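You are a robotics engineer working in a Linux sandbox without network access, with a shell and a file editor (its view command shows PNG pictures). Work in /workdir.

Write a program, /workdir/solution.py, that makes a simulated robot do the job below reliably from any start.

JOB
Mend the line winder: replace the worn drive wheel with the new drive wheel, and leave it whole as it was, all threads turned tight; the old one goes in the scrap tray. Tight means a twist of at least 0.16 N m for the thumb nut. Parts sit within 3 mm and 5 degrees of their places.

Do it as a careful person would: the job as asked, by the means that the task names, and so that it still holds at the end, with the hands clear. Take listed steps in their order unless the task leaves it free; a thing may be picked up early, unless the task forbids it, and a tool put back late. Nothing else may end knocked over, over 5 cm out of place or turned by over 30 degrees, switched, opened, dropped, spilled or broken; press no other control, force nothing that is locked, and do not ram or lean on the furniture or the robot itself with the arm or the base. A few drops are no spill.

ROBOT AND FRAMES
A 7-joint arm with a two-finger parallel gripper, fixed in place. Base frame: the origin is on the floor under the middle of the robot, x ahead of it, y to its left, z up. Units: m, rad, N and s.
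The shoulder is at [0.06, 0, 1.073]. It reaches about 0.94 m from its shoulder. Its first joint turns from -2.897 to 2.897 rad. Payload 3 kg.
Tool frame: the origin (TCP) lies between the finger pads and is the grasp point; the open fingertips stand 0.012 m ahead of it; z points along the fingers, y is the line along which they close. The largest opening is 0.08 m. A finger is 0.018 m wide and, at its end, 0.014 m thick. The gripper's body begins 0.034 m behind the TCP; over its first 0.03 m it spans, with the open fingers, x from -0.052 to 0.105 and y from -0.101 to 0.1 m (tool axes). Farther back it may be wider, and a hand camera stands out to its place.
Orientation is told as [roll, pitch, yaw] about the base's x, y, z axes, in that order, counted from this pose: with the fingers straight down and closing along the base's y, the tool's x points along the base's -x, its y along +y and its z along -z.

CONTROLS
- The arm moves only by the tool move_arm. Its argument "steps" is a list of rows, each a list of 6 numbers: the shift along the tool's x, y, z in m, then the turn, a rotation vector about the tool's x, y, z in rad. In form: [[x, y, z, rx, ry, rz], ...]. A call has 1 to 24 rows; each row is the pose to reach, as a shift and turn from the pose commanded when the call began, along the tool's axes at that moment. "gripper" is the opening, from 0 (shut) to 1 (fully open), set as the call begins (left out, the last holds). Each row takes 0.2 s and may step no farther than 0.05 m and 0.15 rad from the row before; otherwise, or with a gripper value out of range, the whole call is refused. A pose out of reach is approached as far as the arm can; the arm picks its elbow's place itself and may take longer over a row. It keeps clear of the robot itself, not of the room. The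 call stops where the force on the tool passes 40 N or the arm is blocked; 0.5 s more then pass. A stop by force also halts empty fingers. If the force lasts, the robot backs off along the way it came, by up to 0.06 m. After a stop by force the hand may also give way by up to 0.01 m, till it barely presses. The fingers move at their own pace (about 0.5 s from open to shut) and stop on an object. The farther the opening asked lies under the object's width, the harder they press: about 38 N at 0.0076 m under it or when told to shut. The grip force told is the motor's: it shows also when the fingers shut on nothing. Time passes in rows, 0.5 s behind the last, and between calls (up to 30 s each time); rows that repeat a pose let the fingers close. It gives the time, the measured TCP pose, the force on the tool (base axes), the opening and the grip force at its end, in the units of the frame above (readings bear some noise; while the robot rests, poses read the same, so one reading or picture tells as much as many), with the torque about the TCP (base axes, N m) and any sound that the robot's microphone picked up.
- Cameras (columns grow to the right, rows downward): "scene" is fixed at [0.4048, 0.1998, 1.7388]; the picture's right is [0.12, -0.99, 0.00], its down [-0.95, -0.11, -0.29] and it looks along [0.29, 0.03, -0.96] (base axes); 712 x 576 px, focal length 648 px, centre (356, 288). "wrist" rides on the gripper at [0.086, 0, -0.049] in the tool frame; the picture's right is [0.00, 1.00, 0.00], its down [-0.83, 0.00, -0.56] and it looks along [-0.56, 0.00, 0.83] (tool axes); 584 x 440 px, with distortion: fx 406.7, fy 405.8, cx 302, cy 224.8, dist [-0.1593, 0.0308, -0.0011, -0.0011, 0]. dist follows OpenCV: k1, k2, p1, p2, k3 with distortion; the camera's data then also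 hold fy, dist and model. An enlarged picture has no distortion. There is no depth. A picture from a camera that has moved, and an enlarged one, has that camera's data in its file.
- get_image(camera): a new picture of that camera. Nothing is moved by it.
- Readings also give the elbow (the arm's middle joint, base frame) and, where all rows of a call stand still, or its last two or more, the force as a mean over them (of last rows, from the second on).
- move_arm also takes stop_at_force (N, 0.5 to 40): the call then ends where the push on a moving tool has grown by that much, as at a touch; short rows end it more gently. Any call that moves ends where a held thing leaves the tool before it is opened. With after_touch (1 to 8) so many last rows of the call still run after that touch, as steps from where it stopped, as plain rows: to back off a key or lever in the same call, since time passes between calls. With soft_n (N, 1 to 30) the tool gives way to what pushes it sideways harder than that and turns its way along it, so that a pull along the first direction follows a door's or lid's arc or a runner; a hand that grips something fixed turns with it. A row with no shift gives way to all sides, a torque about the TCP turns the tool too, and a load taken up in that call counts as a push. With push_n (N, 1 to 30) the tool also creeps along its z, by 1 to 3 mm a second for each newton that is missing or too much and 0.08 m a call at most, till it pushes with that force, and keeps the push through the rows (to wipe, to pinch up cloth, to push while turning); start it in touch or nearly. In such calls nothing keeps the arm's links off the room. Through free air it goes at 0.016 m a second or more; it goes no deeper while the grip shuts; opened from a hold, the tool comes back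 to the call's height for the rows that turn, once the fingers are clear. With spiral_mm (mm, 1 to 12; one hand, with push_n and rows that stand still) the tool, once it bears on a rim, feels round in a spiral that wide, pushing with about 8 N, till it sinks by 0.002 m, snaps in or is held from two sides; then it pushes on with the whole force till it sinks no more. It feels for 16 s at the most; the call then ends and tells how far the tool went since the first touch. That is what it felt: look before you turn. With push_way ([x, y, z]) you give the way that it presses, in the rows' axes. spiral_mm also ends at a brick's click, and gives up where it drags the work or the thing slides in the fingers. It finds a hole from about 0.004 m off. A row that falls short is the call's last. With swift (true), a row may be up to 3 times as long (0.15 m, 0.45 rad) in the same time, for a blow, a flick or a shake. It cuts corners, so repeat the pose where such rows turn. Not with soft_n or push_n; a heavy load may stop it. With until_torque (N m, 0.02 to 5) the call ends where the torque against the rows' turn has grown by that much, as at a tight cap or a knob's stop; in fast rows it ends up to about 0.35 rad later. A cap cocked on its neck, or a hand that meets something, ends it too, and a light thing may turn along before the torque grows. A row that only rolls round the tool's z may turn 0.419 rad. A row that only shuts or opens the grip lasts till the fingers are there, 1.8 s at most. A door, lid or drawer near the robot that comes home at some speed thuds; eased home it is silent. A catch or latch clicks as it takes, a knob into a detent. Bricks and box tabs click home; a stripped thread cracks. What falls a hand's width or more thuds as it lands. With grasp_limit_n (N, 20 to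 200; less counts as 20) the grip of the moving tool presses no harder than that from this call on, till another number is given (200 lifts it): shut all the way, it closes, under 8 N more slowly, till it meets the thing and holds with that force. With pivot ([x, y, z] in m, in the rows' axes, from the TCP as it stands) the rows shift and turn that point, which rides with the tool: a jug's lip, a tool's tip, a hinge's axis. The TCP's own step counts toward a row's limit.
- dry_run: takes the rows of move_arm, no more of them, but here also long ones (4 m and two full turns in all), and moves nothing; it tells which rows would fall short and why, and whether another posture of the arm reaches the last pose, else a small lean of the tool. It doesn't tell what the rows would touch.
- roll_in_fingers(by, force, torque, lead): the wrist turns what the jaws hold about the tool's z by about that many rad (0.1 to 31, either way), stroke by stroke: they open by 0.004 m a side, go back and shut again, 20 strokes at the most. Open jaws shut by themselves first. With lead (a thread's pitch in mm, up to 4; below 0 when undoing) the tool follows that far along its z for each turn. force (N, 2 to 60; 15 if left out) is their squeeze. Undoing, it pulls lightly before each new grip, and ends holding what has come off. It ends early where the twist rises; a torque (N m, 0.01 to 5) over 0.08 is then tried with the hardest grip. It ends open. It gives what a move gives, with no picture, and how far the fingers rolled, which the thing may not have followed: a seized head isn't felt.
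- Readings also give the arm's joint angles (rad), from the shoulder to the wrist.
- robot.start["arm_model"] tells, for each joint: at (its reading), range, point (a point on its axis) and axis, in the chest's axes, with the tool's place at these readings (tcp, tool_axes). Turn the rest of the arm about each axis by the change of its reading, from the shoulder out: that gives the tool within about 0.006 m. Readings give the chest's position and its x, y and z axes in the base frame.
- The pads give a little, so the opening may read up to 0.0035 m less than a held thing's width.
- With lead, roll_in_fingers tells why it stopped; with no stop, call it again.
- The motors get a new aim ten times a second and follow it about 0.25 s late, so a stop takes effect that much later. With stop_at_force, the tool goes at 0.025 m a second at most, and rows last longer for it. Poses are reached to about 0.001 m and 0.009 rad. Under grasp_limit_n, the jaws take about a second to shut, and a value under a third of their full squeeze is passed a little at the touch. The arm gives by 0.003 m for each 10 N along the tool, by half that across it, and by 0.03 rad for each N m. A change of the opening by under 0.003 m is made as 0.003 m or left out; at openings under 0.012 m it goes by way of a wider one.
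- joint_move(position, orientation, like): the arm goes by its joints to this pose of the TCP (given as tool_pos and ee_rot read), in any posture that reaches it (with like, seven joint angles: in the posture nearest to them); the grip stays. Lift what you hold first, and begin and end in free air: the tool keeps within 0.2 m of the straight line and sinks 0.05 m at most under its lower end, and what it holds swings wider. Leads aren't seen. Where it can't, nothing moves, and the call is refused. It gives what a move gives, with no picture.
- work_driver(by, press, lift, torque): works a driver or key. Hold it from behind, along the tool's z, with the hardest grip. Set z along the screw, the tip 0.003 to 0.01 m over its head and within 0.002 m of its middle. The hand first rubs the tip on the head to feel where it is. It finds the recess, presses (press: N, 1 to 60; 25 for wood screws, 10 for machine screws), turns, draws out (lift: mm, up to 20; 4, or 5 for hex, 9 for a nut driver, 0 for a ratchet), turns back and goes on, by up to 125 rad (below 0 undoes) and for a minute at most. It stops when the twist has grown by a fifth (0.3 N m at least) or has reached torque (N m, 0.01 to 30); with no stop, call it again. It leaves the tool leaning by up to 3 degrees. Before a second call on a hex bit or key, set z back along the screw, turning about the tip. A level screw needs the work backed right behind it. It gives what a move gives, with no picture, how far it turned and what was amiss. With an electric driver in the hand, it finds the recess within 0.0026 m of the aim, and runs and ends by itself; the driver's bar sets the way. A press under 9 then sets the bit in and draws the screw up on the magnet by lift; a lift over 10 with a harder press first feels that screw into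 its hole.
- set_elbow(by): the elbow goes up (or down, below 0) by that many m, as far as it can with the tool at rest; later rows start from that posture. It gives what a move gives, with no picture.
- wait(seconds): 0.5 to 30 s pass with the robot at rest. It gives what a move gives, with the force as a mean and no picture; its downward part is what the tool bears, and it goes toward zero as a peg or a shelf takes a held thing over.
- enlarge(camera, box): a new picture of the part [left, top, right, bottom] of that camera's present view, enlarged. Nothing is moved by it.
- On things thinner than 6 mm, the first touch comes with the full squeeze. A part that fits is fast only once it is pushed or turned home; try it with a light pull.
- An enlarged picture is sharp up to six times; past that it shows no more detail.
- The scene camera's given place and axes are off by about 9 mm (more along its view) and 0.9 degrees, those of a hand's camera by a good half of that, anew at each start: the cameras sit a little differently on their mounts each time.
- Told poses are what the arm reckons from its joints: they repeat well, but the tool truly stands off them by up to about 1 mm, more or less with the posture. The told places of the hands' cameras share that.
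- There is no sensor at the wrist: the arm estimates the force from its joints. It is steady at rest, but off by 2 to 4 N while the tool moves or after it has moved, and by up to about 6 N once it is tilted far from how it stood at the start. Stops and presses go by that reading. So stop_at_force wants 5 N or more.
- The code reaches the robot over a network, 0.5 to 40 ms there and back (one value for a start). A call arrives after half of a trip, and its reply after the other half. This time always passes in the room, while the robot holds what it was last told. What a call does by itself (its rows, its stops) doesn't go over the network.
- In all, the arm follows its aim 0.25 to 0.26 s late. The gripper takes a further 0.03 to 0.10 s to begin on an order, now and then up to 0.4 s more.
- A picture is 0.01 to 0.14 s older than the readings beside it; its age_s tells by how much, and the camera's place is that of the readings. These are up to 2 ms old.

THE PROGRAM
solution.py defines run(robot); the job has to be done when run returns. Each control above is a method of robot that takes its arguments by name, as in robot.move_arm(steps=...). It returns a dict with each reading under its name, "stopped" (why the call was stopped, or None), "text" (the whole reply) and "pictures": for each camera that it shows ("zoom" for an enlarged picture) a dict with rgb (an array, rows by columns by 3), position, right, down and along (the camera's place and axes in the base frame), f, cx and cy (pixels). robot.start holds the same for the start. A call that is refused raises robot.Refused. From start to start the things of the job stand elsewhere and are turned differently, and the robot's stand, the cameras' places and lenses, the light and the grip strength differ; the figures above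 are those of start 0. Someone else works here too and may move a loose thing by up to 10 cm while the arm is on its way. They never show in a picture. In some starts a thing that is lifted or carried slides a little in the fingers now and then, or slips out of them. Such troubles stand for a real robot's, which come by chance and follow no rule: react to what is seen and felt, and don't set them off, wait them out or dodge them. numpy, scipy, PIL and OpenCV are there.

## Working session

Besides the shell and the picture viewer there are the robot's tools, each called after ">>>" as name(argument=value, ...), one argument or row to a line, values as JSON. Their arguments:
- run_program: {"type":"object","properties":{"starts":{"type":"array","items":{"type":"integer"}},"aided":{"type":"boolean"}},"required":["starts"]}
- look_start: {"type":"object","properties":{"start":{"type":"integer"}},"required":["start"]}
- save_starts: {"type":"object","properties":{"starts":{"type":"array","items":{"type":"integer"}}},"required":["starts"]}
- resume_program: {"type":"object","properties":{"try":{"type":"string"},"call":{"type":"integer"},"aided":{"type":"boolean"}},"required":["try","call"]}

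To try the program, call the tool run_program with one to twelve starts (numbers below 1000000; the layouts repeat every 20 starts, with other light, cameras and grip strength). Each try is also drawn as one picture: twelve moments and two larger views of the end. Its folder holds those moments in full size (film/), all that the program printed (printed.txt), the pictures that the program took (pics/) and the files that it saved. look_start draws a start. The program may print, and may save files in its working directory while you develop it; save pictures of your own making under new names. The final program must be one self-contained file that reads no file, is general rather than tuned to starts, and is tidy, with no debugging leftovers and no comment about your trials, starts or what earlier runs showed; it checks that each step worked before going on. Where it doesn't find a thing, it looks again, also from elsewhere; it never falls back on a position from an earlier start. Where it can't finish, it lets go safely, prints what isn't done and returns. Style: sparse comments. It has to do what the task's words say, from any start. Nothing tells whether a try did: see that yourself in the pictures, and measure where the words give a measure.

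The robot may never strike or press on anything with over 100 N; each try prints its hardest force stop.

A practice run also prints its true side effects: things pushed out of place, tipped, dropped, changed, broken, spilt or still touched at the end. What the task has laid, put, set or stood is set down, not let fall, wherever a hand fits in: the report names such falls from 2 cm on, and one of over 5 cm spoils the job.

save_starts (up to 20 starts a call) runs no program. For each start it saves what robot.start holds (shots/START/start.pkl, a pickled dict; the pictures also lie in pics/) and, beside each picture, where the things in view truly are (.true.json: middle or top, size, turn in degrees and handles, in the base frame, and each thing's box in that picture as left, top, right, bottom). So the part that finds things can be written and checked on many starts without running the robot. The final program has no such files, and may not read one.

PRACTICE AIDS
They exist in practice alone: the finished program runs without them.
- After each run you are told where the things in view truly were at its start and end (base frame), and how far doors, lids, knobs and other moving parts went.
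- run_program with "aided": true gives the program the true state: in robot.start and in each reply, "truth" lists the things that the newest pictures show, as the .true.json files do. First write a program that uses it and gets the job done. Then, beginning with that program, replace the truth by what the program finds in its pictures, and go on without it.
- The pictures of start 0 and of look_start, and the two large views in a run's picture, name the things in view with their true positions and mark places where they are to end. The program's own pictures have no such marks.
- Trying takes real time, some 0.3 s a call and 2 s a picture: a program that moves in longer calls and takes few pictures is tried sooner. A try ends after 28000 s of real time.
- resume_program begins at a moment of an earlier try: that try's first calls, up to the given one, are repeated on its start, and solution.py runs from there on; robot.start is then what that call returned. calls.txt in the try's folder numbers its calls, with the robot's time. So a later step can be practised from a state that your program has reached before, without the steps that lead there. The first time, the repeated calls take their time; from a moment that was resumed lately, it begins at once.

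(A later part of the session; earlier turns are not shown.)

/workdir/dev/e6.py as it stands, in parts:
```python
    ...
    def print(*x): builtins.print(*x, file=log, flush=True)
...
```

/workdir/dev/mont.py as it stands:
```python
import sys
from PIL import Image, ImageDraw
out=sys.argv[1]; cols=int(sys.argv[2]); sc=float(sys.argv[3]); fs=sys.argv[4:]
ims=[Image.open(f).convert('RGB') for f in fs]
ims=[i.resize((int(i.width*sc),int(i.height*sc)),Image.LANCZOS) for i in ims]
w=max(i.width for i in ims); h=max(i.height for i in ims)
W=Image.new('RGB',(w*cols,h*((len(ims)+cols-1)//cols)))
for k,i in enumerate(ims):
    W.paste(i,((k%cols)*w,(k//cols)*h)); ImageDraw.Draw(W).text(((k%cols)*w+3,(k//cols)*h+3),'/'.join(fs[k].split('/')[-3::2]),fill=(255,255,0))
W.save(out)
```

```bash
cd /workdir; cat src/c_vision.py; cat dev/lib.py; cat dev/t3.py; cat dev/base.py
```

```text
# ---------------------------------------------------------------- pictures

def circle(r, z, n):
    a = np.linspace(0, 2 * np.pi, n, endpoint=False)
    along = np.stack([-np.sin(a), np.cos(a), np.zeros(n)], 1)
    return r * np.cross(along, Z) + z * Z, along


def sample(image, uv):
    uv = np.asarray(uv, np.float32)
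    return cv2.remap(image, uv[..., 0], uv[..., 1], cv2.INTER_LINEAR, borderMode=cv2.BORDER_REPLICATE)


def axes_of(picture):
    u, _, vt = np.linalg.svd(np.array([picture['right'], picture['down'], picture['along']], float).T)
    return u @ vt


class View:
    """A picture with its camera's geometry; a wrist picture also knows the tool's pose."""

    def __init__(self, picture, tool=None, mount=None, opening=0.0):
        self.rgb = np.asarray(picture['rgb'])
        self.size = np.array(self.rgb.shape[1::-1])
        self.f = np.array([picture['f'], picture.get('fy', picture['f'])])
        self.centre = np.array([picture['cx'], picture['cy']]) - 0.5
        self.dist = np.array(picture.get('dist', np.zeros(5)), float)
        self.eye, self.R = np.array(picture['position'], float), axes_of(picture)
        self.smooth = cv2.GaussianBlur(self.rgb.astype(np.float32), (0, 0), 0.7)
        self.clear = np.ones(self.rgb.shape[:2], np.uint8)
        self.tool, self.cache = tool, {}
        if tool is not None:
            self.mount_on(mount)
            self.mask_fingers(opening)

    def mount_on(self, mount):
        p, R = self.tool
        self.eye, self.R = p + R @ mount[0], R @ mount[1]

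    def mask_fingers(self, opening):
        p, R = self.tool
        for side in (-1, 1):
            for ys, zs in (((0, .016), (-.008, .0125)), ((.009, .022), (-.016, -.004))):
                corners = grid((-.0105, .0105), side * (opening / 2 + np.array(ys)), zs)
                hull = cv2.convexHull(self.project(p + corners @ R.T).round().astype(np.int32))
                cv2.fillConvexPoly(self.clear, hull, 0)
        self.clear = cv2.erode(self.clear, np.ones((5, 5), np.uint8))

    def project(self, points):
        q = (points - self.eye) @ self.R
        depth = np.maximum(q[..., 2], 1e-3)
        x, y = q[..., 0] / depth, q[..., 1] / depth
        r2 = np.minimum(x * x + y * y, 1.5)
        k1, k2, p1, p2, k3 = self.dist
        gain = 1 + r2 * (k1 + r2 * (k2 + r2 * k3))
        bent = [x * gain + 2 * p1 * x * y + p2 * (r2 + 2 * x * x), y * gain + p1 * (r2 + 2 * y * y) + 2 * p2 * x * y]
        return np.clip(np.stack(bent, -1) * self.f + self.centre, -1e4, 1e4)

    def onto_plane(self, uv, z):
        K = np.array([[self.f[0], 0, self.centre[0]], [0, self.f[1], self.centre[1]], [0, 0, 1]])
        xy = cv2.undistortPoints(np.asarray(uv, float).reshape(-1, 1, 2), K, self.dist).reshape(-1, 2)
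        rays = np.c_[xy, np.ones(len(xy))] @ self.R.T
        return self.eye + rays * ((z - self.eye[2]) / np.minimum(rays[:, 2], -1e-3))[:, None]

    def read(self, image, uv):
        px = np.clip(np.rint(uv).astype(int), 0, self.size - 1)
        return image[px[..., 1], px[..., 0]]

    def shows(self, uv):
        return ((uv > 3) & (uv < self.size - 4)).all(-1) & (self.read(self.clear, uv) > 0)

    def colour(self, name):
        if name not in self.cache:
            r, g, b = np.moveaxis(self.smooth + 8, 2, 0)
            red, blue, light = np.log(r / g), np.log(b / g), np.maximum(r, g)
            wood = (abs(red - .17) < .12) & (abs(blue + .32) < .15) & (red + blue < -.03)
            level = np.percentile(light[wood], 60) if wood.mean() > .02 else 150
            grey = (abs(red - .03) < .14) & (abs(blue) < .17)
            self.cache.update(
                wood=wood, grey=grey, pale=grey & (light > .7 * level),
                green=(red < -.08) & (blue < -.12), magenta=(red > .45) & (blue > .1),
                orange=(red > .5) & (blue < -.3),
                gold=(abs(red - .22) < .3) & ((blue < -.55) | (g > 245) & (blue < -.1)),
                black=(red < .16) & (red > -.1) & (blue > -.17) & (light < .55 * level),
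                dull=(red < .2) & (red > -.1) & (blue > -.24) & (light < .8 * level))
        return self.cache[name] & (self.clear > 0)

    def ridges(self):
        """Edge strength for eight directions of the normal, spread over a few pixels."""
        if 'ridges' not in self.cache:
            gx, gy = (cv2.Sobel(self.smooth, cv2.CV_32F, *d) / 8 for d in ((1, 0), (0, 1)))
            scale = .1 * (self.smooth.mean(2) + 30)
            maps = [norm(gx * np.cos(a) + gy * np.sin(a)) / scale for a in np.arange(8) * np.pi / 8]
            maps = [np.clip(maps[k] - 1.5 * maps[(k + 4) % 8] - .15, 0, 1).astype(np.float32) for k in range(8)]
            spread = np.ones((5, 5), np.uint8)
            self.cache['ridges'] = np.stack([cv2.GaussianBlur(cv2.dilate(m, spread), (0, 0), 1.5) for m in maps])
        return self.cache['ridges']

    def hidden(self, points, bodies):
        hit = ~self.shows(self.project(points))
        for body in bodies:
            start = body.to_own(points)
            way = body.to_own(self.eye) - start
            rise = np.where(abs(way[:, 2]) < 1e-9, 1e-9, way[:, 2])
            nearest = -(start[:, :2] * way[:, :2]).sum(1) / ((way[:, :2] ** 2).sum(1) + 1e-12)
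            for r, z0, z1 in body.shape.solids:
                a, b = (z0 + 4e-4 - start[:, 2]) / rise, (z1 - 4e-4 - start[:, 2]) / rise
                first, last = np.maximum(np.minimum(a, b), 0), np.minimum(np.maximum(a, b), 1)
                t = np.clip(nearest, first, last)
                hit |= (first < last) & (norm(start[:, :2] + t[:, None] * way[:, :2]) < r - 4e-4)
        return hit

    def outline(self, body, others=()):
        """The visible edge points of a body in its own frame, and their normals in the picture."""
        lines = [circle(r, z, int(np.clip(r * 2500, 24, 120))) for r, z in body.shape.rings]
        eye = body.to_own(self.eye)
        for r, z0, z1 in body.shape.solids:
            if z1 - z0 > .008 and norm(eye[:2]) > 2 * r:
                heights = np.arange(z0 + .002, z1 - .001, .002)
                for side in (-1, 1):
                    at = r * heading(bearing(eye) + side * np.arccos(r / norm(eye[:2])))
                    lines.append((at + heights[:, None] * Z, np.tile(Z, (len(heights), 1))))
        points, along = (np.concatenate(a) for a in zip(*lines))
        keep = ~self.hidden(body.to_world(points), [body, *others])
        points, along = points[keep], along[keep]
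        t = unit(self.project(body.to_world(points + 1e-4 * along)) - self.project(body.to_world(points)))
        return points, np.stack([-t[:, 1], t[:, 0]], 1)

    def painted(self, body, others=()):
        points = body.to_world(np.concatenate([circle(r, z, 20)[0] for r, z in body.shape.skin]))
        return self.project(points[~self.hidden(points, [body, *others])])

    def seek(self, uv, normals, reach):
        """The offset of the best edge along each normal, and how far it can be trusted."""
        if not len(uv):
            return np.zeros(0), np.zeros(0)
        steps = np.arange(-reach - 1, reach + 1.01, .5)
        across = uv[:, None] + steps[None, :, None] * normals[:, None]
        along = np.stack([normals[:, 1], -normals[:, 0]], 1)[:, None]
        profile = sum(sample(self.smooth, across + k * along) for k in (-1.5, 0, 1.5)) / 3
        g, steps = norm(profile[:, 2:] - profile[:, :-2]), steps[2:-2]
        peaks = (g[:, 1:-1] >= g[:, 2:]) & (g[:, 1:-1] > g[:, :-2])
        merit = peaks * np.sqrt(g[:, 1:-1]) * np.exp(-.5 * (steps / reach) ** 2)
        k, i = merit.argmax(1), np.arange(len(uv))
        a, b, c = g[i, k], g[i, k + 1], g[i, k + 2]
        offset = steps[k] + .25 * np.clip((c - a) / (2 * b - a - c + 1e-9), -1, 1)
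        contrast = b / (profile.mean((1, 2)) + 30)
        return offset, np.clip((contrast - .02) / .06, 0, 1) * peaks.any(1)


# ---------------------------------------------------------------- fitting shapes to pictures

def adjust(views, build, x, sigma, reaches, others=()):
    """Tunes x, held near its first value by sigma, till the bodies build(x) lie on the pictures' edges."""
    prior, sigma = np.array(x, float), np.asarray(sigma, float)
    x = prior.copy()
    for reach in reaches:
        bodies, marks = build(x), []
        for view, (k, body) in itertools.product(views, enumerate(bodies)):
            points, normals = view.outline(body, [*others, *(b for b in bodies if b is not body)])
            uv = view.project(body.to_world(points))
            offset, trust = view.seek(uv, normals, reach)
            marks.append((view, k, points, normals * trust[:, None], uv + offset[:, None] * normals))

        def misfit(x):
            now = build(x)
            gaps = [((v.project(now[k].to_world(p)) - to) * n).sum(1) for v, k, p, n, to in marks]
            return np.r_[np.concatenate(gaps) * 4 / reach, (x - prior) / sigma]

        x = least_squares(misfit, x, x_scale=sigma, loss='cauchy', max_nfev=4).x
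    build(x)
    return x


def agreement(views, body, others=()):
    """How well a body matches the pictures' edges and colours, from 0 to 1."""
    edges, paint = [], []
    for view in views:
        points, normals = view.outline(body, others)
        offset, trust = view.seek(view.project(body.to_world(points)), normals, 2.5)
        edges.append(trust * np.exp(-(offset / 1.3) ** 2))
        paint.append(view.read(view.colour(body.shape.paint), view.painted(body, others)))
    edges, paint = np.concatenate(edges), np.concatenate(paint)
    return edges.sum() / max(len(edges), 40) * min(1.0, .3 + (paint.sum() + 1) / (len(paint) + 2))


def best_shift(views, body, shifts, others=()):
    """Among the shifts of a body, the one that roughly suits the pictures best: (merit, body)."""
    edges, paint, n_edges, n_paint = 0, 0, 0, 0
    for view in views:
        points, normals = view.outline(body, others)
        slide = (view.project(body.pos + shifts) - view.project(body.pos))[:, None]
        px = np.clip(np.rint(view.project(body.to_world(points[::2])) + slide).astype(int), 0, view.size - 1)
        bins = np.rint(np.arctan2(normals[::2, 1], normals[::2, 0]) * 8 / np.pi).astype(int) % 8
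        spots = view.painted(body, others)
        edges = edges + view.ridges()[bins, px[..., 1], px[..., 0]].sum(1)
        paint = paint + view.read(view.colour(body.shape.paint), spots + slide).sum(1)
        n_edges, n_paint = n_edges + len(bins), n_paint + len(spots)
    merit = edges / max(n_edges, 20) + .5 * paint / max(n_paint, 8)
    return merit.max(), Body(body.shape, body.pos + shifts[merit.argmax()], body.axis)


def polish(views, body, sigma, others=(), axes=np.eye(3), reaches=(6, 4, 3, 2)):
    """Refines a body; sigma bounds three shifts and three turns along the given axes: (agreement, body)."""
    def build(x):
        return [Body(body.shape, body.pos + axes @ x[:3], turn(axes @ x[3:]) @ body.axis)]

    fitted, = build(adjust(views, build, np.zeros(6), sigma, reaches, others))
    return agreement(views, fitted, others), fitted
import glob,pickle,json,time
for f in sorted(glob.glob('/workdir/src/*.py')): exec(compile(open(f).read(),f,'exec'))
def overlay(view,bodies,half=90,K=3,centre=None):
    im=cv2.resize(view.rgb,None,fx=K,fy=K,interpolation=cv2.INTER_CUBIC)
    for b in bodies:
        P,_=view.outline(b,[o for o in bodies if o is not b])
        for p in view.project(b.to_world(P)): cv2.circle(im,tuple(int(round(a)) for a in (p+.5)*K-.5),1,(0,255,255),-1)
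    c=view.project(bodies[0].pos) if centre is None else centre
    c=np.clip(c,half,view.size-half)
    return cv2.getRectSubPix(im,(int(2*half*K),int(2*half*K)),tuple(float(a) for a in c*K))
def sheet(ims,cols,name='/workdir/pics/a.png'):
    h=max(i.shape[0] for i in ims); w=max(i.shape[1] for i in ims)
    W=np.zeros((h*((len(ims)+cols-1)//cols),w*cols,3),np.uint8)
    for k,i in enumerate(ims): W[(k//cols)*h:(k//cols)*h+i.shape[0],(k%cols)*w:(k%cols)*w+i.shape[1]]=i
    cv2.imwrite(name,W[:,:,::-1])
exec(open('dev/lib.py').read())
np.set_printoptions(suppress=True,precision=4,linewidth=150)
SH=pickle.load(open('runs/004_start0/shots.pkl','rb'))+pickle.load(open('runs/007_start0/shots.pkl','rb'))
s=SH[0]; R=attitude(*s['r'][::-1]); m0=(R.T@(s['pic']['position']-s['p']),R.T@axes_of(s['pic']))
V=[View(s['pic'],(np.array(s['p']),attitude(*s['r'][::-1])),m0,s['w']) for s in SH[:9]]
def on(sh,xy,z): return Body(sh,np.r_[xy,z+sh.seat+sh.height/2])
def build(x):
    global mount
    mount=(m0[0]+x[:3],m0[1]@turn(x[3:6]))
    for v in V: v.mount_on(mount)
    return [on(sh,x[6:8],x[8]) for sh in(NUT,DISC,SPOOL)]+[on(CRANK,x[9:11],x[8])]
t=time.time()
x=adjust(V,build,[0]*6+[.739,.3,.74,.665,.375],[.005]*3+[.01]*3+[.01]*5,(25,18,12,8,5,3,2)); print(x,time.time()-t,np.hypot(*(x[6:8]-x[9:11])))
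B=build(x); print([round(agreement(V,b,[o for o in B if o is not b]),2) for b in B])
tab=x[8]
V=[View(s['pic'],(np.array(s['p']),attitude(*s['r'][::-1])),mount,s['w']) for s in SH]
pickle.dump((mount,x),open('dev/cal0.pkl','wb'))
def dims(sh,idx,free):
    vs=[V[i] for i in idx]; T={t['name']:t for t in SH[idx[0]]['truth']}[sh.name]
    b=Body(sh,np.array(T['centre'])+Z*(tab-.74)); q,b=polish(vs,b,[.002,.002,1e-5,1e-4,1e-4,1e-4]); print(sh.name,idx,round(q,2),b.pos,T['centre'])
    for k,(r,z) in enumerate(sh.rings):
        one=Shape('x',sh.solids,[(r,z)]); out=[]
        for v in vs:
            P,T_=circle(r,z,90); W=b.to_world(P); ok=~v.hidden(W,[b])
            if ok.sum()<5: continue
            uv=v.project(W[ok]); t=unit(v.project(W[ok]+1e-4*T_[ok])-uv); n=np.stack([-t[:,1],t[:,0]],1)
            off,w=v.seek(uv,n,3); dr=((v.project(W[ok]+1e-3*unit(flat(P[ok])))-uv)*n).sum(1); dz=((v.project(W[ok]+1e-3*Z)-uv)*n).sum(1)
            out.append(np.c_[dr,dz,off][w>.5])
        if out and len(np.concatenate(out))>8:
            o=np.concatenate(out); r_=least_squares(lambda d:np.r_[o[:,:2]@d-o[:,2],d*.5],[0,0],loss='cauchy',f_scale=.4)
            print('   ',(r,z),'dr,dz mm',r_.x.round(2),len(o),np.median(abs(r_.fun)).round(2))
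    return [overlay(v,[b],80,2.5) for v in vs[:2]]
ims=dims(NUT,[16,21],0)+dims(DISC,[21,26][:1],0)+dims(SPOOL,[26,44],0)+dims(NEW,[39,40,38],0)+dims(WORN,[36],0)
sheet(ims,4)
import numpy as np, cv2, pickle
from scipy.spatial.transform import Rotation as Rot
R0 = np.diag([-1.0, 1.0, -1.0])
def rot_of(rpy): return Rot.from_euler('xyz', rpy).as_matrix() @ R0
def down(yaw, pitch=0.0): return Rot.from_euler('z', yaw).as_matrix() @ Rot.from_euler('y', pitch).as_matrix() @ R0
class Arm:
    def __init__(s, robot):
        s.r = robot; s.last = robot.start
        s.p = np.array(s.last['tool_pos']); s.R = rot_of(s.last['ee_rot'])
        s.log = []
    def note(s, o, tag=''):
        s.last = o
        print(tag, 't', o['time_s'], 'p', o['tool_pos'], 'r', o['ee_rot'], 'F', o['contact_force'], 'T', o['ft_torque'], 'w', o['grip_width'], o['grasp_force'], 'stop', o['stopped'], 'q', o.get('joint angles'))
        return o
    def sync(s):
        s.p = np.array(s.last['tool_pos']); s.R = rot_of(s.last['ee_rot'])
    def go(s, p, R=None, step=0.04, hold=0, **kw):
        R = s.R if R is None else R
        p = np.array(p, float)
        while True:
            d = s.R.T @ (p - s.p); w = Rot.from_matrix(s.R.T @ R).as_rotvec()
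            n = int(max(1, np.ceil(np.linalg.norm(d) / step), np.ceil(np.linalg.norm(w) / 0.14)))
            m = min(n, 24 - hold)
            rows = [list(np.r_[d, w] * (i + 1) / n) for i in range(m)]
            if m == n: rows += [rows[-1]] * hold
            o = s.note(s.r.move_arm(steps=[[float(x) for x in r] for r in rows], **kw), 'go')
            s.p = s.p + s.R @ np.array(rows[-1][:3]); s.R = s.R @ Rot.from_rotvec(rows[-1][3:]).as_matrix()
            if o['stopped']:
                s.sync(); return o
            if m == n: return o
```

```bash
cd /workdir; cat dev/e6.py; cat dev/e3.py; cat dev/sh.py; ls runs; ls runs/007_start0; cat start0/pics/000_scene.true.json 2>/dev/null | head -50; python3 -c "
import json;print(json.dumps(json.load(open('shots/0/pics/000_scene.true.json')))[:3000])"; ls shots/0 shots/0/pics
```

```text
def lean(a, th): return down(a + np.pi, th)
def run(robot):
    import builtins
    log = open('log.txt', 'w')
    def print(*x): builtins.print(*x, file=log, flush=True)
    robot.start = robot.wait(seconds=0.5)
    a = Arm(robot)
    def note(o, tag=''):
        a.last = o
        print(tag, 't', o['time_s'], 'p', o['tool_pos'], 'r', o['ee_rot'], 'F', o['contact_force'], 'T', o['ft_torque'], 'w', o['grip_width'], o['grasp_force'], '|', o['text'].split('chest axes')[1].split('\n', 1)[1:])
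        return o
    a.note = note
    S = np.array([0.7389, 0.3005, 0])
    Z = np.array([0, 0, 1.0])
    shots = []
    def pic(tag):
        o = robot.get_image(camera='wrist')
        shots.append(dict(tag=tag, pic=o['pictures']['wrist'], p=a.last['tool_pos'], r=a.last['ee_rot'], w=a.last['grip_width'], truth=o['truth']))
        pickle.dump(shots, open('shots.pkl', 'wb'))
        print('PIC', tag, [(t['name'], t.get('centre'), t.get('tilt'), t.get('yaw')) for t in o['truth'] if t['name'] in ('thumb nut', 'clamp disc', 'wound spool', 'new drive wheel')])
        return {t['name']: t for t in o['truth']}
    def grip(g): return note(robot.move_arm(steps=[[0] * 6] * 3, gripper=g), 'grip')
    def go(p, R=None, fine=False, **k):
        a.sync(); o = a.go(p, R, **k)
        if fine: a.sync(); o = a.go(p, R, hold=1)
        return o
    def spiral(n=8):
        a.sync()
        note(robot.move_arm(steps=[[0] * 6] * 6, push_n=n, spiral_mm=5, push_way=[float(x) for x in a.R.T @ -Z]), 'spiral'); a.sync()
    yaw = np.radians(45); Rv = down(yaw); th = np.radians(43); ap = np.radians(35); A = np.array([np.cos(ap), np.sin(ap), 0])
    P = np.array([0.6921, 0.1705, 0]); R = lean(ap, th)
    go(P + Z * 0.96, down(np.radians(125)), gripper=0.9); go(P + Z * 0.96, down(np.radians(215))); go(P + Z * 0.86, R); pic('over spool')
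    go(P + Z * 0.80, R, fine=True); go(P + Z * 0.772, R, stop_at_force=6); grip(0); pic('spool on')
    for Q in (P + Z * 0.93, S + Z * 0.93, S + Z * 0.915):
        o = go(Q, R, step=0.02)
        if o['stopped']: pic('lost'); return
    go(S + Z * 0.915, R); pic('spool held')
    o = go(S + Z * 0.82, R, stop_at_force=5, step=0.003); pic('spool down')
    if o['tool_pos'][2] > 0.84: spiral(); pic('spiralled'); go(a.p * [1, 1, 0] + Z * 0.82, stop_at_force=5, step=0.003)
    grip(0.9); go(a.p + Z * 0.1); pic('left')
    go(S + Z * 0.96, down(np.radians(215))); go(S + Z * 0.96, down(np.radians(125))); go(S + Z * 0.96, Rv)
    for name, P, z, g, top, seat in (('disc', [0.5945, 0.269, 0], 0.753, 0.7, 0.895, 0.859), ('nut', [0.5372, 0.3257, 0], 0.7535, 0.6, 0.895, 0.87)):
        P = np.array(P)
        go(P + Z * 0.96, Rv, gripper=g); go(P + Z * (z + 0.06), Rv); pic('over ' + name); go(P + Z * (z + 0.01), Rv, fine=True); go(P + Z * z, Rv, stop_at_force=6); grip(0)
        for Q in (P + Z * 0.91, S + Z * 0.91, S + Z * top):
            o = go(Q, Rv, step=0.02)
            if o['stopped']: pic('lost'); return
        go(S + Z * top, Rv); pic(name + ' held')
        o = go(S + Z * (seat - 0.003), Rv, stop_at_force=5, step=0.003); pic(name + ' down')
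        if name == 'nut': break
        if o['tool_pos'][2] > seat + 0.004: spiral(); pic('spiralled')
        grip(g); go(a.p + Z * 0.05); pic('left'); go(S + Z * 0.96)
    for k in range(5):
        o = note(robot.roll_in_fingers(by=31, force=15, lead=1.25, torque=0.25), 'roll'); pic('roll')
        if o['stopped']: break
def lean(a, th): return down(a + np.pi, th)
def run(robot):
    a = Arm(robot)
    T = {t['name']: t for t in robot.start['truth']}
    S = np.array(T['thumb nut']['centre']); N = np.array(T['new drive wheel']['centre']); TR = np.array(T['scrap']['top'])
    S[2] = 0; N[2] = 0; TR[2] = 0
    Z = np.array([0, 0, 1.0]); U = np.array([-1, 1, 0]) / 2 ** .5; V = np.array([1, 1, 0]) / 2 ** .5
    shots = []
    def pic(tag):
        o = robot.get_image(camera='wrist')
        shots.append(dict(tag=tag, pic=o['pictures']['wrist'], p=a.last['tool_pos'], r=a.last['ee_rot'], w=a.last['grip_width'], truth=o['truth']))
        pickle.dump(shots, open('shots.pkl', 'wb'))
        print('PIC', tag, [(t['name'], t.get('centre'), t.get('tilt'), t.get('yaw')) for t in o['truth'] if t['name'] in ('thumb nut', 'clamp disc', 'wound spool', 'worn drive wheel', 'new drive wheel')])
    def grip(g):
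        return a.note(robot.move_arm(steps=[[0] * 6] * 3, gripper=g), 'grip')
    yaw = np.radians(45)
    a.go(S + Z * 1.02, down(yaw))
    for y, th, h in [(0, 0, .13), (0, 0, .04), (-1.3, 0, .04), (-1.3, .4, .09), (0, -.4, .04), (1.4, 0, .04), (1.4, 0, .12), (2.6, 0, .04), (2.6, .6, .08)]:
        a.go(S + Z * (0.872 + h), down(yaw + y, th), hold=1); pic('cal')
    a.go(S + Z * 0.93, down(yaw), gripper=0.55)
    a.go(S + Z * 0.873, down(yaw), hold=2); pic('nut open')
    for k in range(5):
        o = a.note(robot.roll_in_fingers(by=-31, force=15, lead=-1.25), 'roll'); pic('roll')
        if o['grip_width'] < 0.031: break
    a.sync()
    spots = dict(nut=S - V * 0.125 + U * 0.16, disc=S - V * 0.125 + U * 0.08, spool=S - V * 0.125 - U * 0.06)
    a.go(a.p + Z * 0.02, step=0.01, gripper=0); pic('nut off')
    a.go(a.p, down(yaw + 1.5)); a.go(S + Z * 0.91, down(yaw)); pic('nut held')
    def put(xy, z, w):
        a.go(xy + Z * a.p[2]); a.go(xy + Z * (z + 0.008))
        o = a.go(xy + Z * (z - 0.004), step=0.002, stop_at_force=6)
        pic('set'); grip(w); a.go(a.p + Z * 0.03); pic('left'); a.go(xy + Z * 0.93)
    put(spots['nut'], 0.754, 0.6)
    a.go(S + Z * 0.93, gripper=0.7); pic('over disc'); a.go(S + Z * 0.860, step=0.02, stop_at_force=8); grip(0); pic('disc on')
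    a.go(S + Z * 0.91, step=0.01); pic('disc held'); put(spots['disc'], 0.754, 0.7)
    a.go(S + Z * 0.93, gripper=0.9); pic('over spool'); a.go(S + Z * 0.849, step=0.02, stop_at_force=8); grip(0); pic('spool on')
    a.go(S + Z * 0.94, step=0.01); pic('spool held'); put(spots['spool'], 0.793, 0.9)
    a.go(S + Z * 0.95); pic('bare')
    ap = np.radians(35); th = np.radians(43); A = np.array([np.cos(ap), np.sin(ap), 0])
    a.go(S + Z * 0.95, down(ap + np.pi / 2)); a.go(S + Z * 0.95, down(ap + np.pi), gripper=0.5); a.go(S + Z * 0.93 - A * 0.002, lean(ap, th)); pic('over wheel')
    a.go(S + Z * 0.88 - A * 0.002); pic('over wheel')
    a.go(S + Z * 0.803 - A * 0.002, step=0.01, stop_at_force=6); pic('at wheel')
    grip(0); pic('wheel on')
    a.go(a.p + Z * 0.05, step=0.005); pic('wheel up'); a.go(a.p + Z * 0.07, step=0.01); pic('wheel held')
    a.go(TR + Z * a.p[2]); pic('over tray'); put(TR, 0.777, 0.5)
    a.go(S + Z * 0.93); pic('bare lean')
    ap2 = np.radians(10); A2 = np.array([np.cos(ap2), np.sin(ap2), 0])
    a.go(N + Z * 0.93 - A2 * 0.002, lean(ap2, th)); pic('over new'); a.go(N + Z * 0.82 - A2 * 0.002); pic('over new')
    a.go(N + Z * 0.773 - A2 * 0.002, step=0.01, stop_at_force=6); pic('at new'); grip(0); pic('new on')
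    a.go(a.p + Z * 0.15); a.go(S + Z * 0.92 - A * 0.002, lean(ap, th)); pic('new held')
    a.go(S + Z * 0.795 - A * 0.002, step=0.004, stop_at_force=8); pic('new down')
import sys,pickle
from PIL import Image, ImageDraw
S=pickle.load(open(sys.argv[1]+'/shots.pkl','rb'))
if len(sys.argv)==2:
    print([(i,s['tag']) for i,s in enumerate(S)]); sys.exit()
cols=int(sys.argv[2]); sc=float(sys.argv[3]); idx=[int(x) for x in sys.argv[4:]]
ims=[Image.fromarray(S[i]['pic']['rgb']) for i in idx]
ims=[i.resize((int(i.width*sc),int(i.height*sc)),Image.LANCZOS) for i in ims]
w=max(i.width for i in ims); h=max(i.height for i in ims)
W=Image.new('RGB',(w*cols,h*((len(ims)+cols-1)//cols)))
for k,i in enumerate(ims):
    W.paste(i,((k%cols)*w,(k//cols)*h)); ImageDraw.Draw(W).text(((k%cols)*w+3,(k//cols)*h+3),f"{idx[k]} {S[idx[k]]['tag']}",fill=(255,255,0))
W.save('pics/a.png')
002_start0
003_start2
004_start0
005_start1
005_start3
005_start4
005_start5
005_start6
005_start7
005_start8
005_start9
006_start0
007_start0
calls.txt
film
film.png
log.txt
pics
printed.txt
shots.pkl
solution.py
{"time_s": 0.0, "things": [{"name": "new drive wheel", "centre": [0.895, 0.111, 0.753], "size": [0.047, 0.047, 0.026], "yaw": -135.0, "tilt": 0, "foot_top_z": [0.74, 0.766], "box": [435, 167, 465, 196]}, {"name": "wound spool", "centre": [0.739, 0.301, 0.821], "size": [0.048, 0.048, 0.05], "yaw": -45.0, "tilt": 0, "foot_top_z": [0.796, 0.846], "box": [306, 221, 341, 263]}, {"name": "clamp disc", "centre": [0.739, 0.301, 0.852], "size": [0.037, 0.037, 0.012], "yaw": -45.0, "tilt": 0, "foot_top_z": [0.846, 0.858], "box": [310, 225, 336, 248]}, {"name": "thumb nut", "centre": [0.739, 0.301, 0.865], "size": [0.029, 0.029, 0.014], "yaw": -45.0, "tilt": 0, "foot_top_z": [0.858, 0.872], "box": [311, 220, 333, 242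]}, {"name": "worn drive wheel", "centre": [0.739, 0.301, 0.783], "size": [0.047, 0.047, 0.026], "yaw": -45.0, "tilt": 0, "foot_top_z": [0.77, 0.796], "box": [311, 252, 341, 267]}, {"name": "scrap", "top": [0.502, 0.495, 0.744], "size": [0.104, 0.104], "yaw": -45.0}]}
shots/0:
pics
start.pkl

shots/0/pics:
000_scene.json
000_scene.png
000_scene.true.json
000_wrist.json
000_wrist.png
000_wrist.true.json
```

View /workdir/start0/pics/000_scene.png

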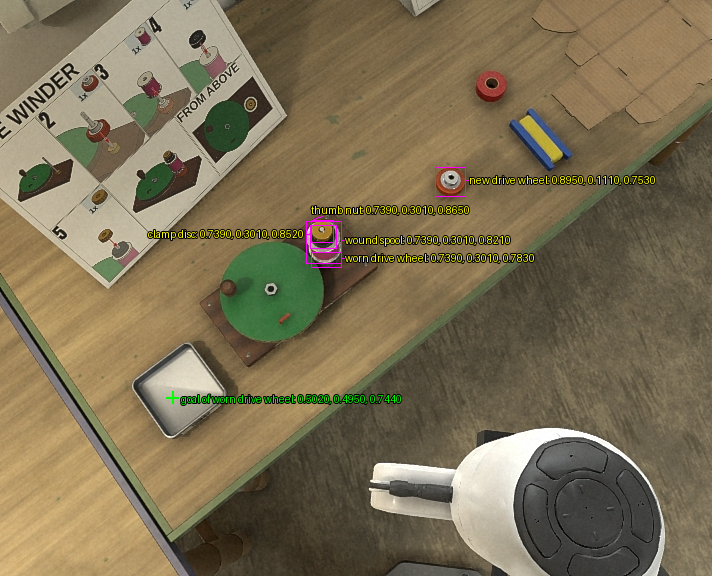

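View /workdir/start0/pics/000_wrist.png

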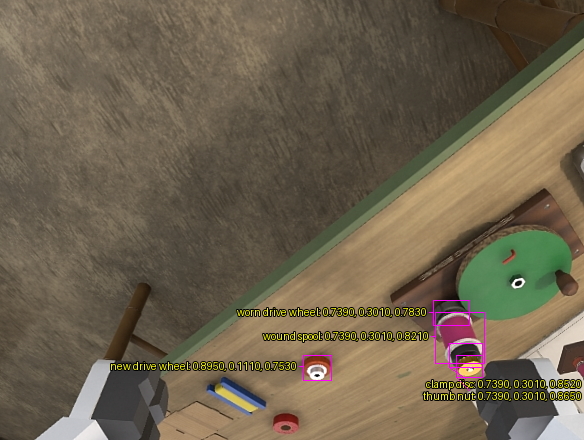

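```bash
cd /workdir; python3 dev/mont.py pics/a.png 5 0.5 $(for i in $(seq 0 19); do echo shots/$i/pics/000_scene.png; done); python3 dev/mont.py pics/b.png 5 0.55 $(for i in $(seq 0 19); do echo shots/$i/pics/000_wrist.png; done); python3 - <<'E'
import pickle,json,numpy as np
np.set_printoptions(suppress=True,precision=3,linewidth=170)
U=np.array([-1,1])/2**.5;V=np.array([1,1])/2**.5
for i in range(20):
    s=pickle.load(open(f'shots/{i}/start.pkl','rb'))
    T={}
    for c in('scene','wrist'):
        for t in json.load(open(f'shots/{i}/pics/000_{c}.true.json'))['things']: T[t['name']]=t
    S=np.array(T['wound spool']['centre'][:2]) if 'wound spool' in T else None
    N=np.array(T['new drive wheel']['centre'][:2]) if 'new drive wheel' in T else None
    Tr=np.array(T['scrap']['top'][:2]) if 'scrap' in T else None
    f=lambda P:None if P is None else np.array([(P-S)@U,(P-S)@V])
    print(i,np.array(s['tool_pos']),np.array(s['ee_rot']),'S',S,'N',N,f(N),'T',Tr,f(Tr),'cam',np.array(s['pictures']['scene']['position']),s['pictures']['scene']['f'])
print(s.keys())
E
```

```text
0 [0.399 0.095 1.13 ] [0. 0. 0.] S [0.739 0.301] N [0.895 0.111] [-0.245 -0.024] T [0.502 0.495] [ 0.305 -0.03 ] cam [0.405 0.2   1.739] 647.7
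1 [0.498 0.024 1.11 ] [0. 0. 0.] S [0.704 0.265] N [0.825 0.054] [-0.235 -0.064] T [0.467 0.46 ] [ 0.305 -0.03 ] cam [ 0.535 -0.112  1.705] 701.3
2 [0.374 0.229 1.085] [0. 0. 0.] S [0.81 0.23] N [0.876 0.098] [-0.14  -0.047] T [0.573 0.424] [ 0.305 -0.03 ] cam [ 0.67  -0.441  1.336] 734.2
3 [0.001 0.401 1.098] [-0.002  0.     0.   ] S [0.315 0.583] N [0.477 0.551] [-0.137  0.092] T [0.078 0.778] [ 0.305 -0.03 ] cam [0.126 0.345 1.762] 791.3
4 [0.403 0.299 1.133] [ 0.    -0.001  0.002] S [0.704 0.124] N [ 0.739 -0.014] [-0.122 -0.073] T [0.467 0.318] [ 0.305 -0.03 ] cam [ 0.631 -0.147  1.701] 626.0
5 [0.449 0.194 1.159] [ 0.002  0.    -0.002] S [0.668 0.23 ] N [0.757 0.164] [-0.11   0.016] T [0.431 0.424] [ 0.305 -0.03 ] cam [0.378 0.299 1.732] 538.3
6 [0.335 0.226 1.161] [0.    0.    0.002] S [0.81  0.159] N [ 0.811 -0.008] [-0.119 -0.117] T [0.573 0.354] [ 0.305 -0.03 ] cam [0.459 0.259 1.762] 662.3
7 [ 0.427 -0.121  1.127] [0. 0. 0.] S [0.774 0.194] N [0.925 0.076] [-0.19   0.023] T [0.537 0.389] [ 0.305 -0.03 ] cam [0.483 0.058 1.823] 687.0
8 [0.255 0.498 1.148] [0. 0. 0.] S [0.668 0.23 ] N [0.805 0.077] [-0.205 -0.011] T [0.431 0.424] [ 0.305 -0.03 ] cam [ 0.556 -0.041  1.772] 545.9
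9 [0.45  0.092 1.083] [0. 0. 0.] S [0.704 0.194] N [0.706 0.045] [-0.107 -0.104] T [0.467 0.389] [ 0.305 -0.03 ] cam [0.43  0.042 1.775] 671.0
10 [0.514 0.074 1.074] [0. 0. 0.] S [0.633 0.194] N [0.806 0.105] [-0.185  0.059] T [0.396 0.389] [ 0.305 -0.03 ] cam [ 0.575 -0.148  2.065] 791.3
11 [0.397 0.28  1.08 ] [0. 0. 0.] S [0.739 0.23 ] N [0.856 0.107] [-0.17  -0.004] T [0.502 0.424] [ 0.305 -0.03 ] cam [0.498 0.034 1.712] 764.0
12 [0.495 0.156 1.144] [0. 0. 0.] S [0.739 0.23 ] N [0.687 0.102] [-0.054 -0.127] T [0.502 0.424] [ 0.305 -0.03 ] cam [ 0.422 -0.153  2.054] 791.3
13 [ 0.375 -0.165  1.083] [-0.001  0.002 -0.001] S [0.739 0.23 ] N [0.858 0.21 ] [-0.098  0.07 ] T [0.502 0.424] [ 0.305 -0.03 ] cam [0.339 0.19  1.791] 718.8
14 [ 0.447 -0.147  1.104] [0. 0. 0.] S [0.704 0.194] N [0.776 0.028] [-0.168 -0.066] T [0.467 0.389] [ 0.305 -0.03 ] cam [ 0.4   -0.027  1.736] 729.1
15 [ 0.391 -0.096  1.108] [0. 0. 0.] S [0.81  0.088] N [ 0.751 -0.021] [-0.035 -0.119] T [0.573 0.283] [ 0.305 -0.03 ] cam [ 0.414 -0.013  1.736] 783.9
16 [0.37  0.151 1.072] [ 0.    -0.002  0.002] S [0.845 0.124] N [0.711 0.045] [ 0.039 -0.151] T [0.608 0.318] [ 0.305 -0.03 ] cam [ 0.54  -0.018  1.773] 749.9
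17 [0.462 0.184 1.12 ] [0. 0. 0.] S [0.704 0.265] N [0.684 0.12 ] [-0.088 -0.117] T [0.467 0.46 ] [ 0.305 -0.03 ] cam [0.599 0.035 1.732] 477.4
18 [ 0.472 -0.043  1.121] [0. 0. 0.] S [0.704 0.124] N [ 0.664 -0.01 ] [-0.066 -0.123] T [0.467 0.318] [ 0.305 -0.03 ] cam [-0.051  0.406  1.408] 639.5
19 [ 0.439 -0.154  1.158] [ 0.    -0.002  0.002] S [0.81 0.23] N [0.907 0.148] [-0.127  0.011] T [0.573 0.424] [ 0.305 -0.03 ] cam [ 0.6   -0.092  1.805] 791.3
dict_keys(['stopped', 'text', 'time_s', 'tool_pos', 'ee_rot', 'contact_force', 'ft_torque', 'grip_width', 'grasp_force', 'joint angles', 'elbow', 'chest position', 'chest axes', 'pictures', 'arm_model'])
```

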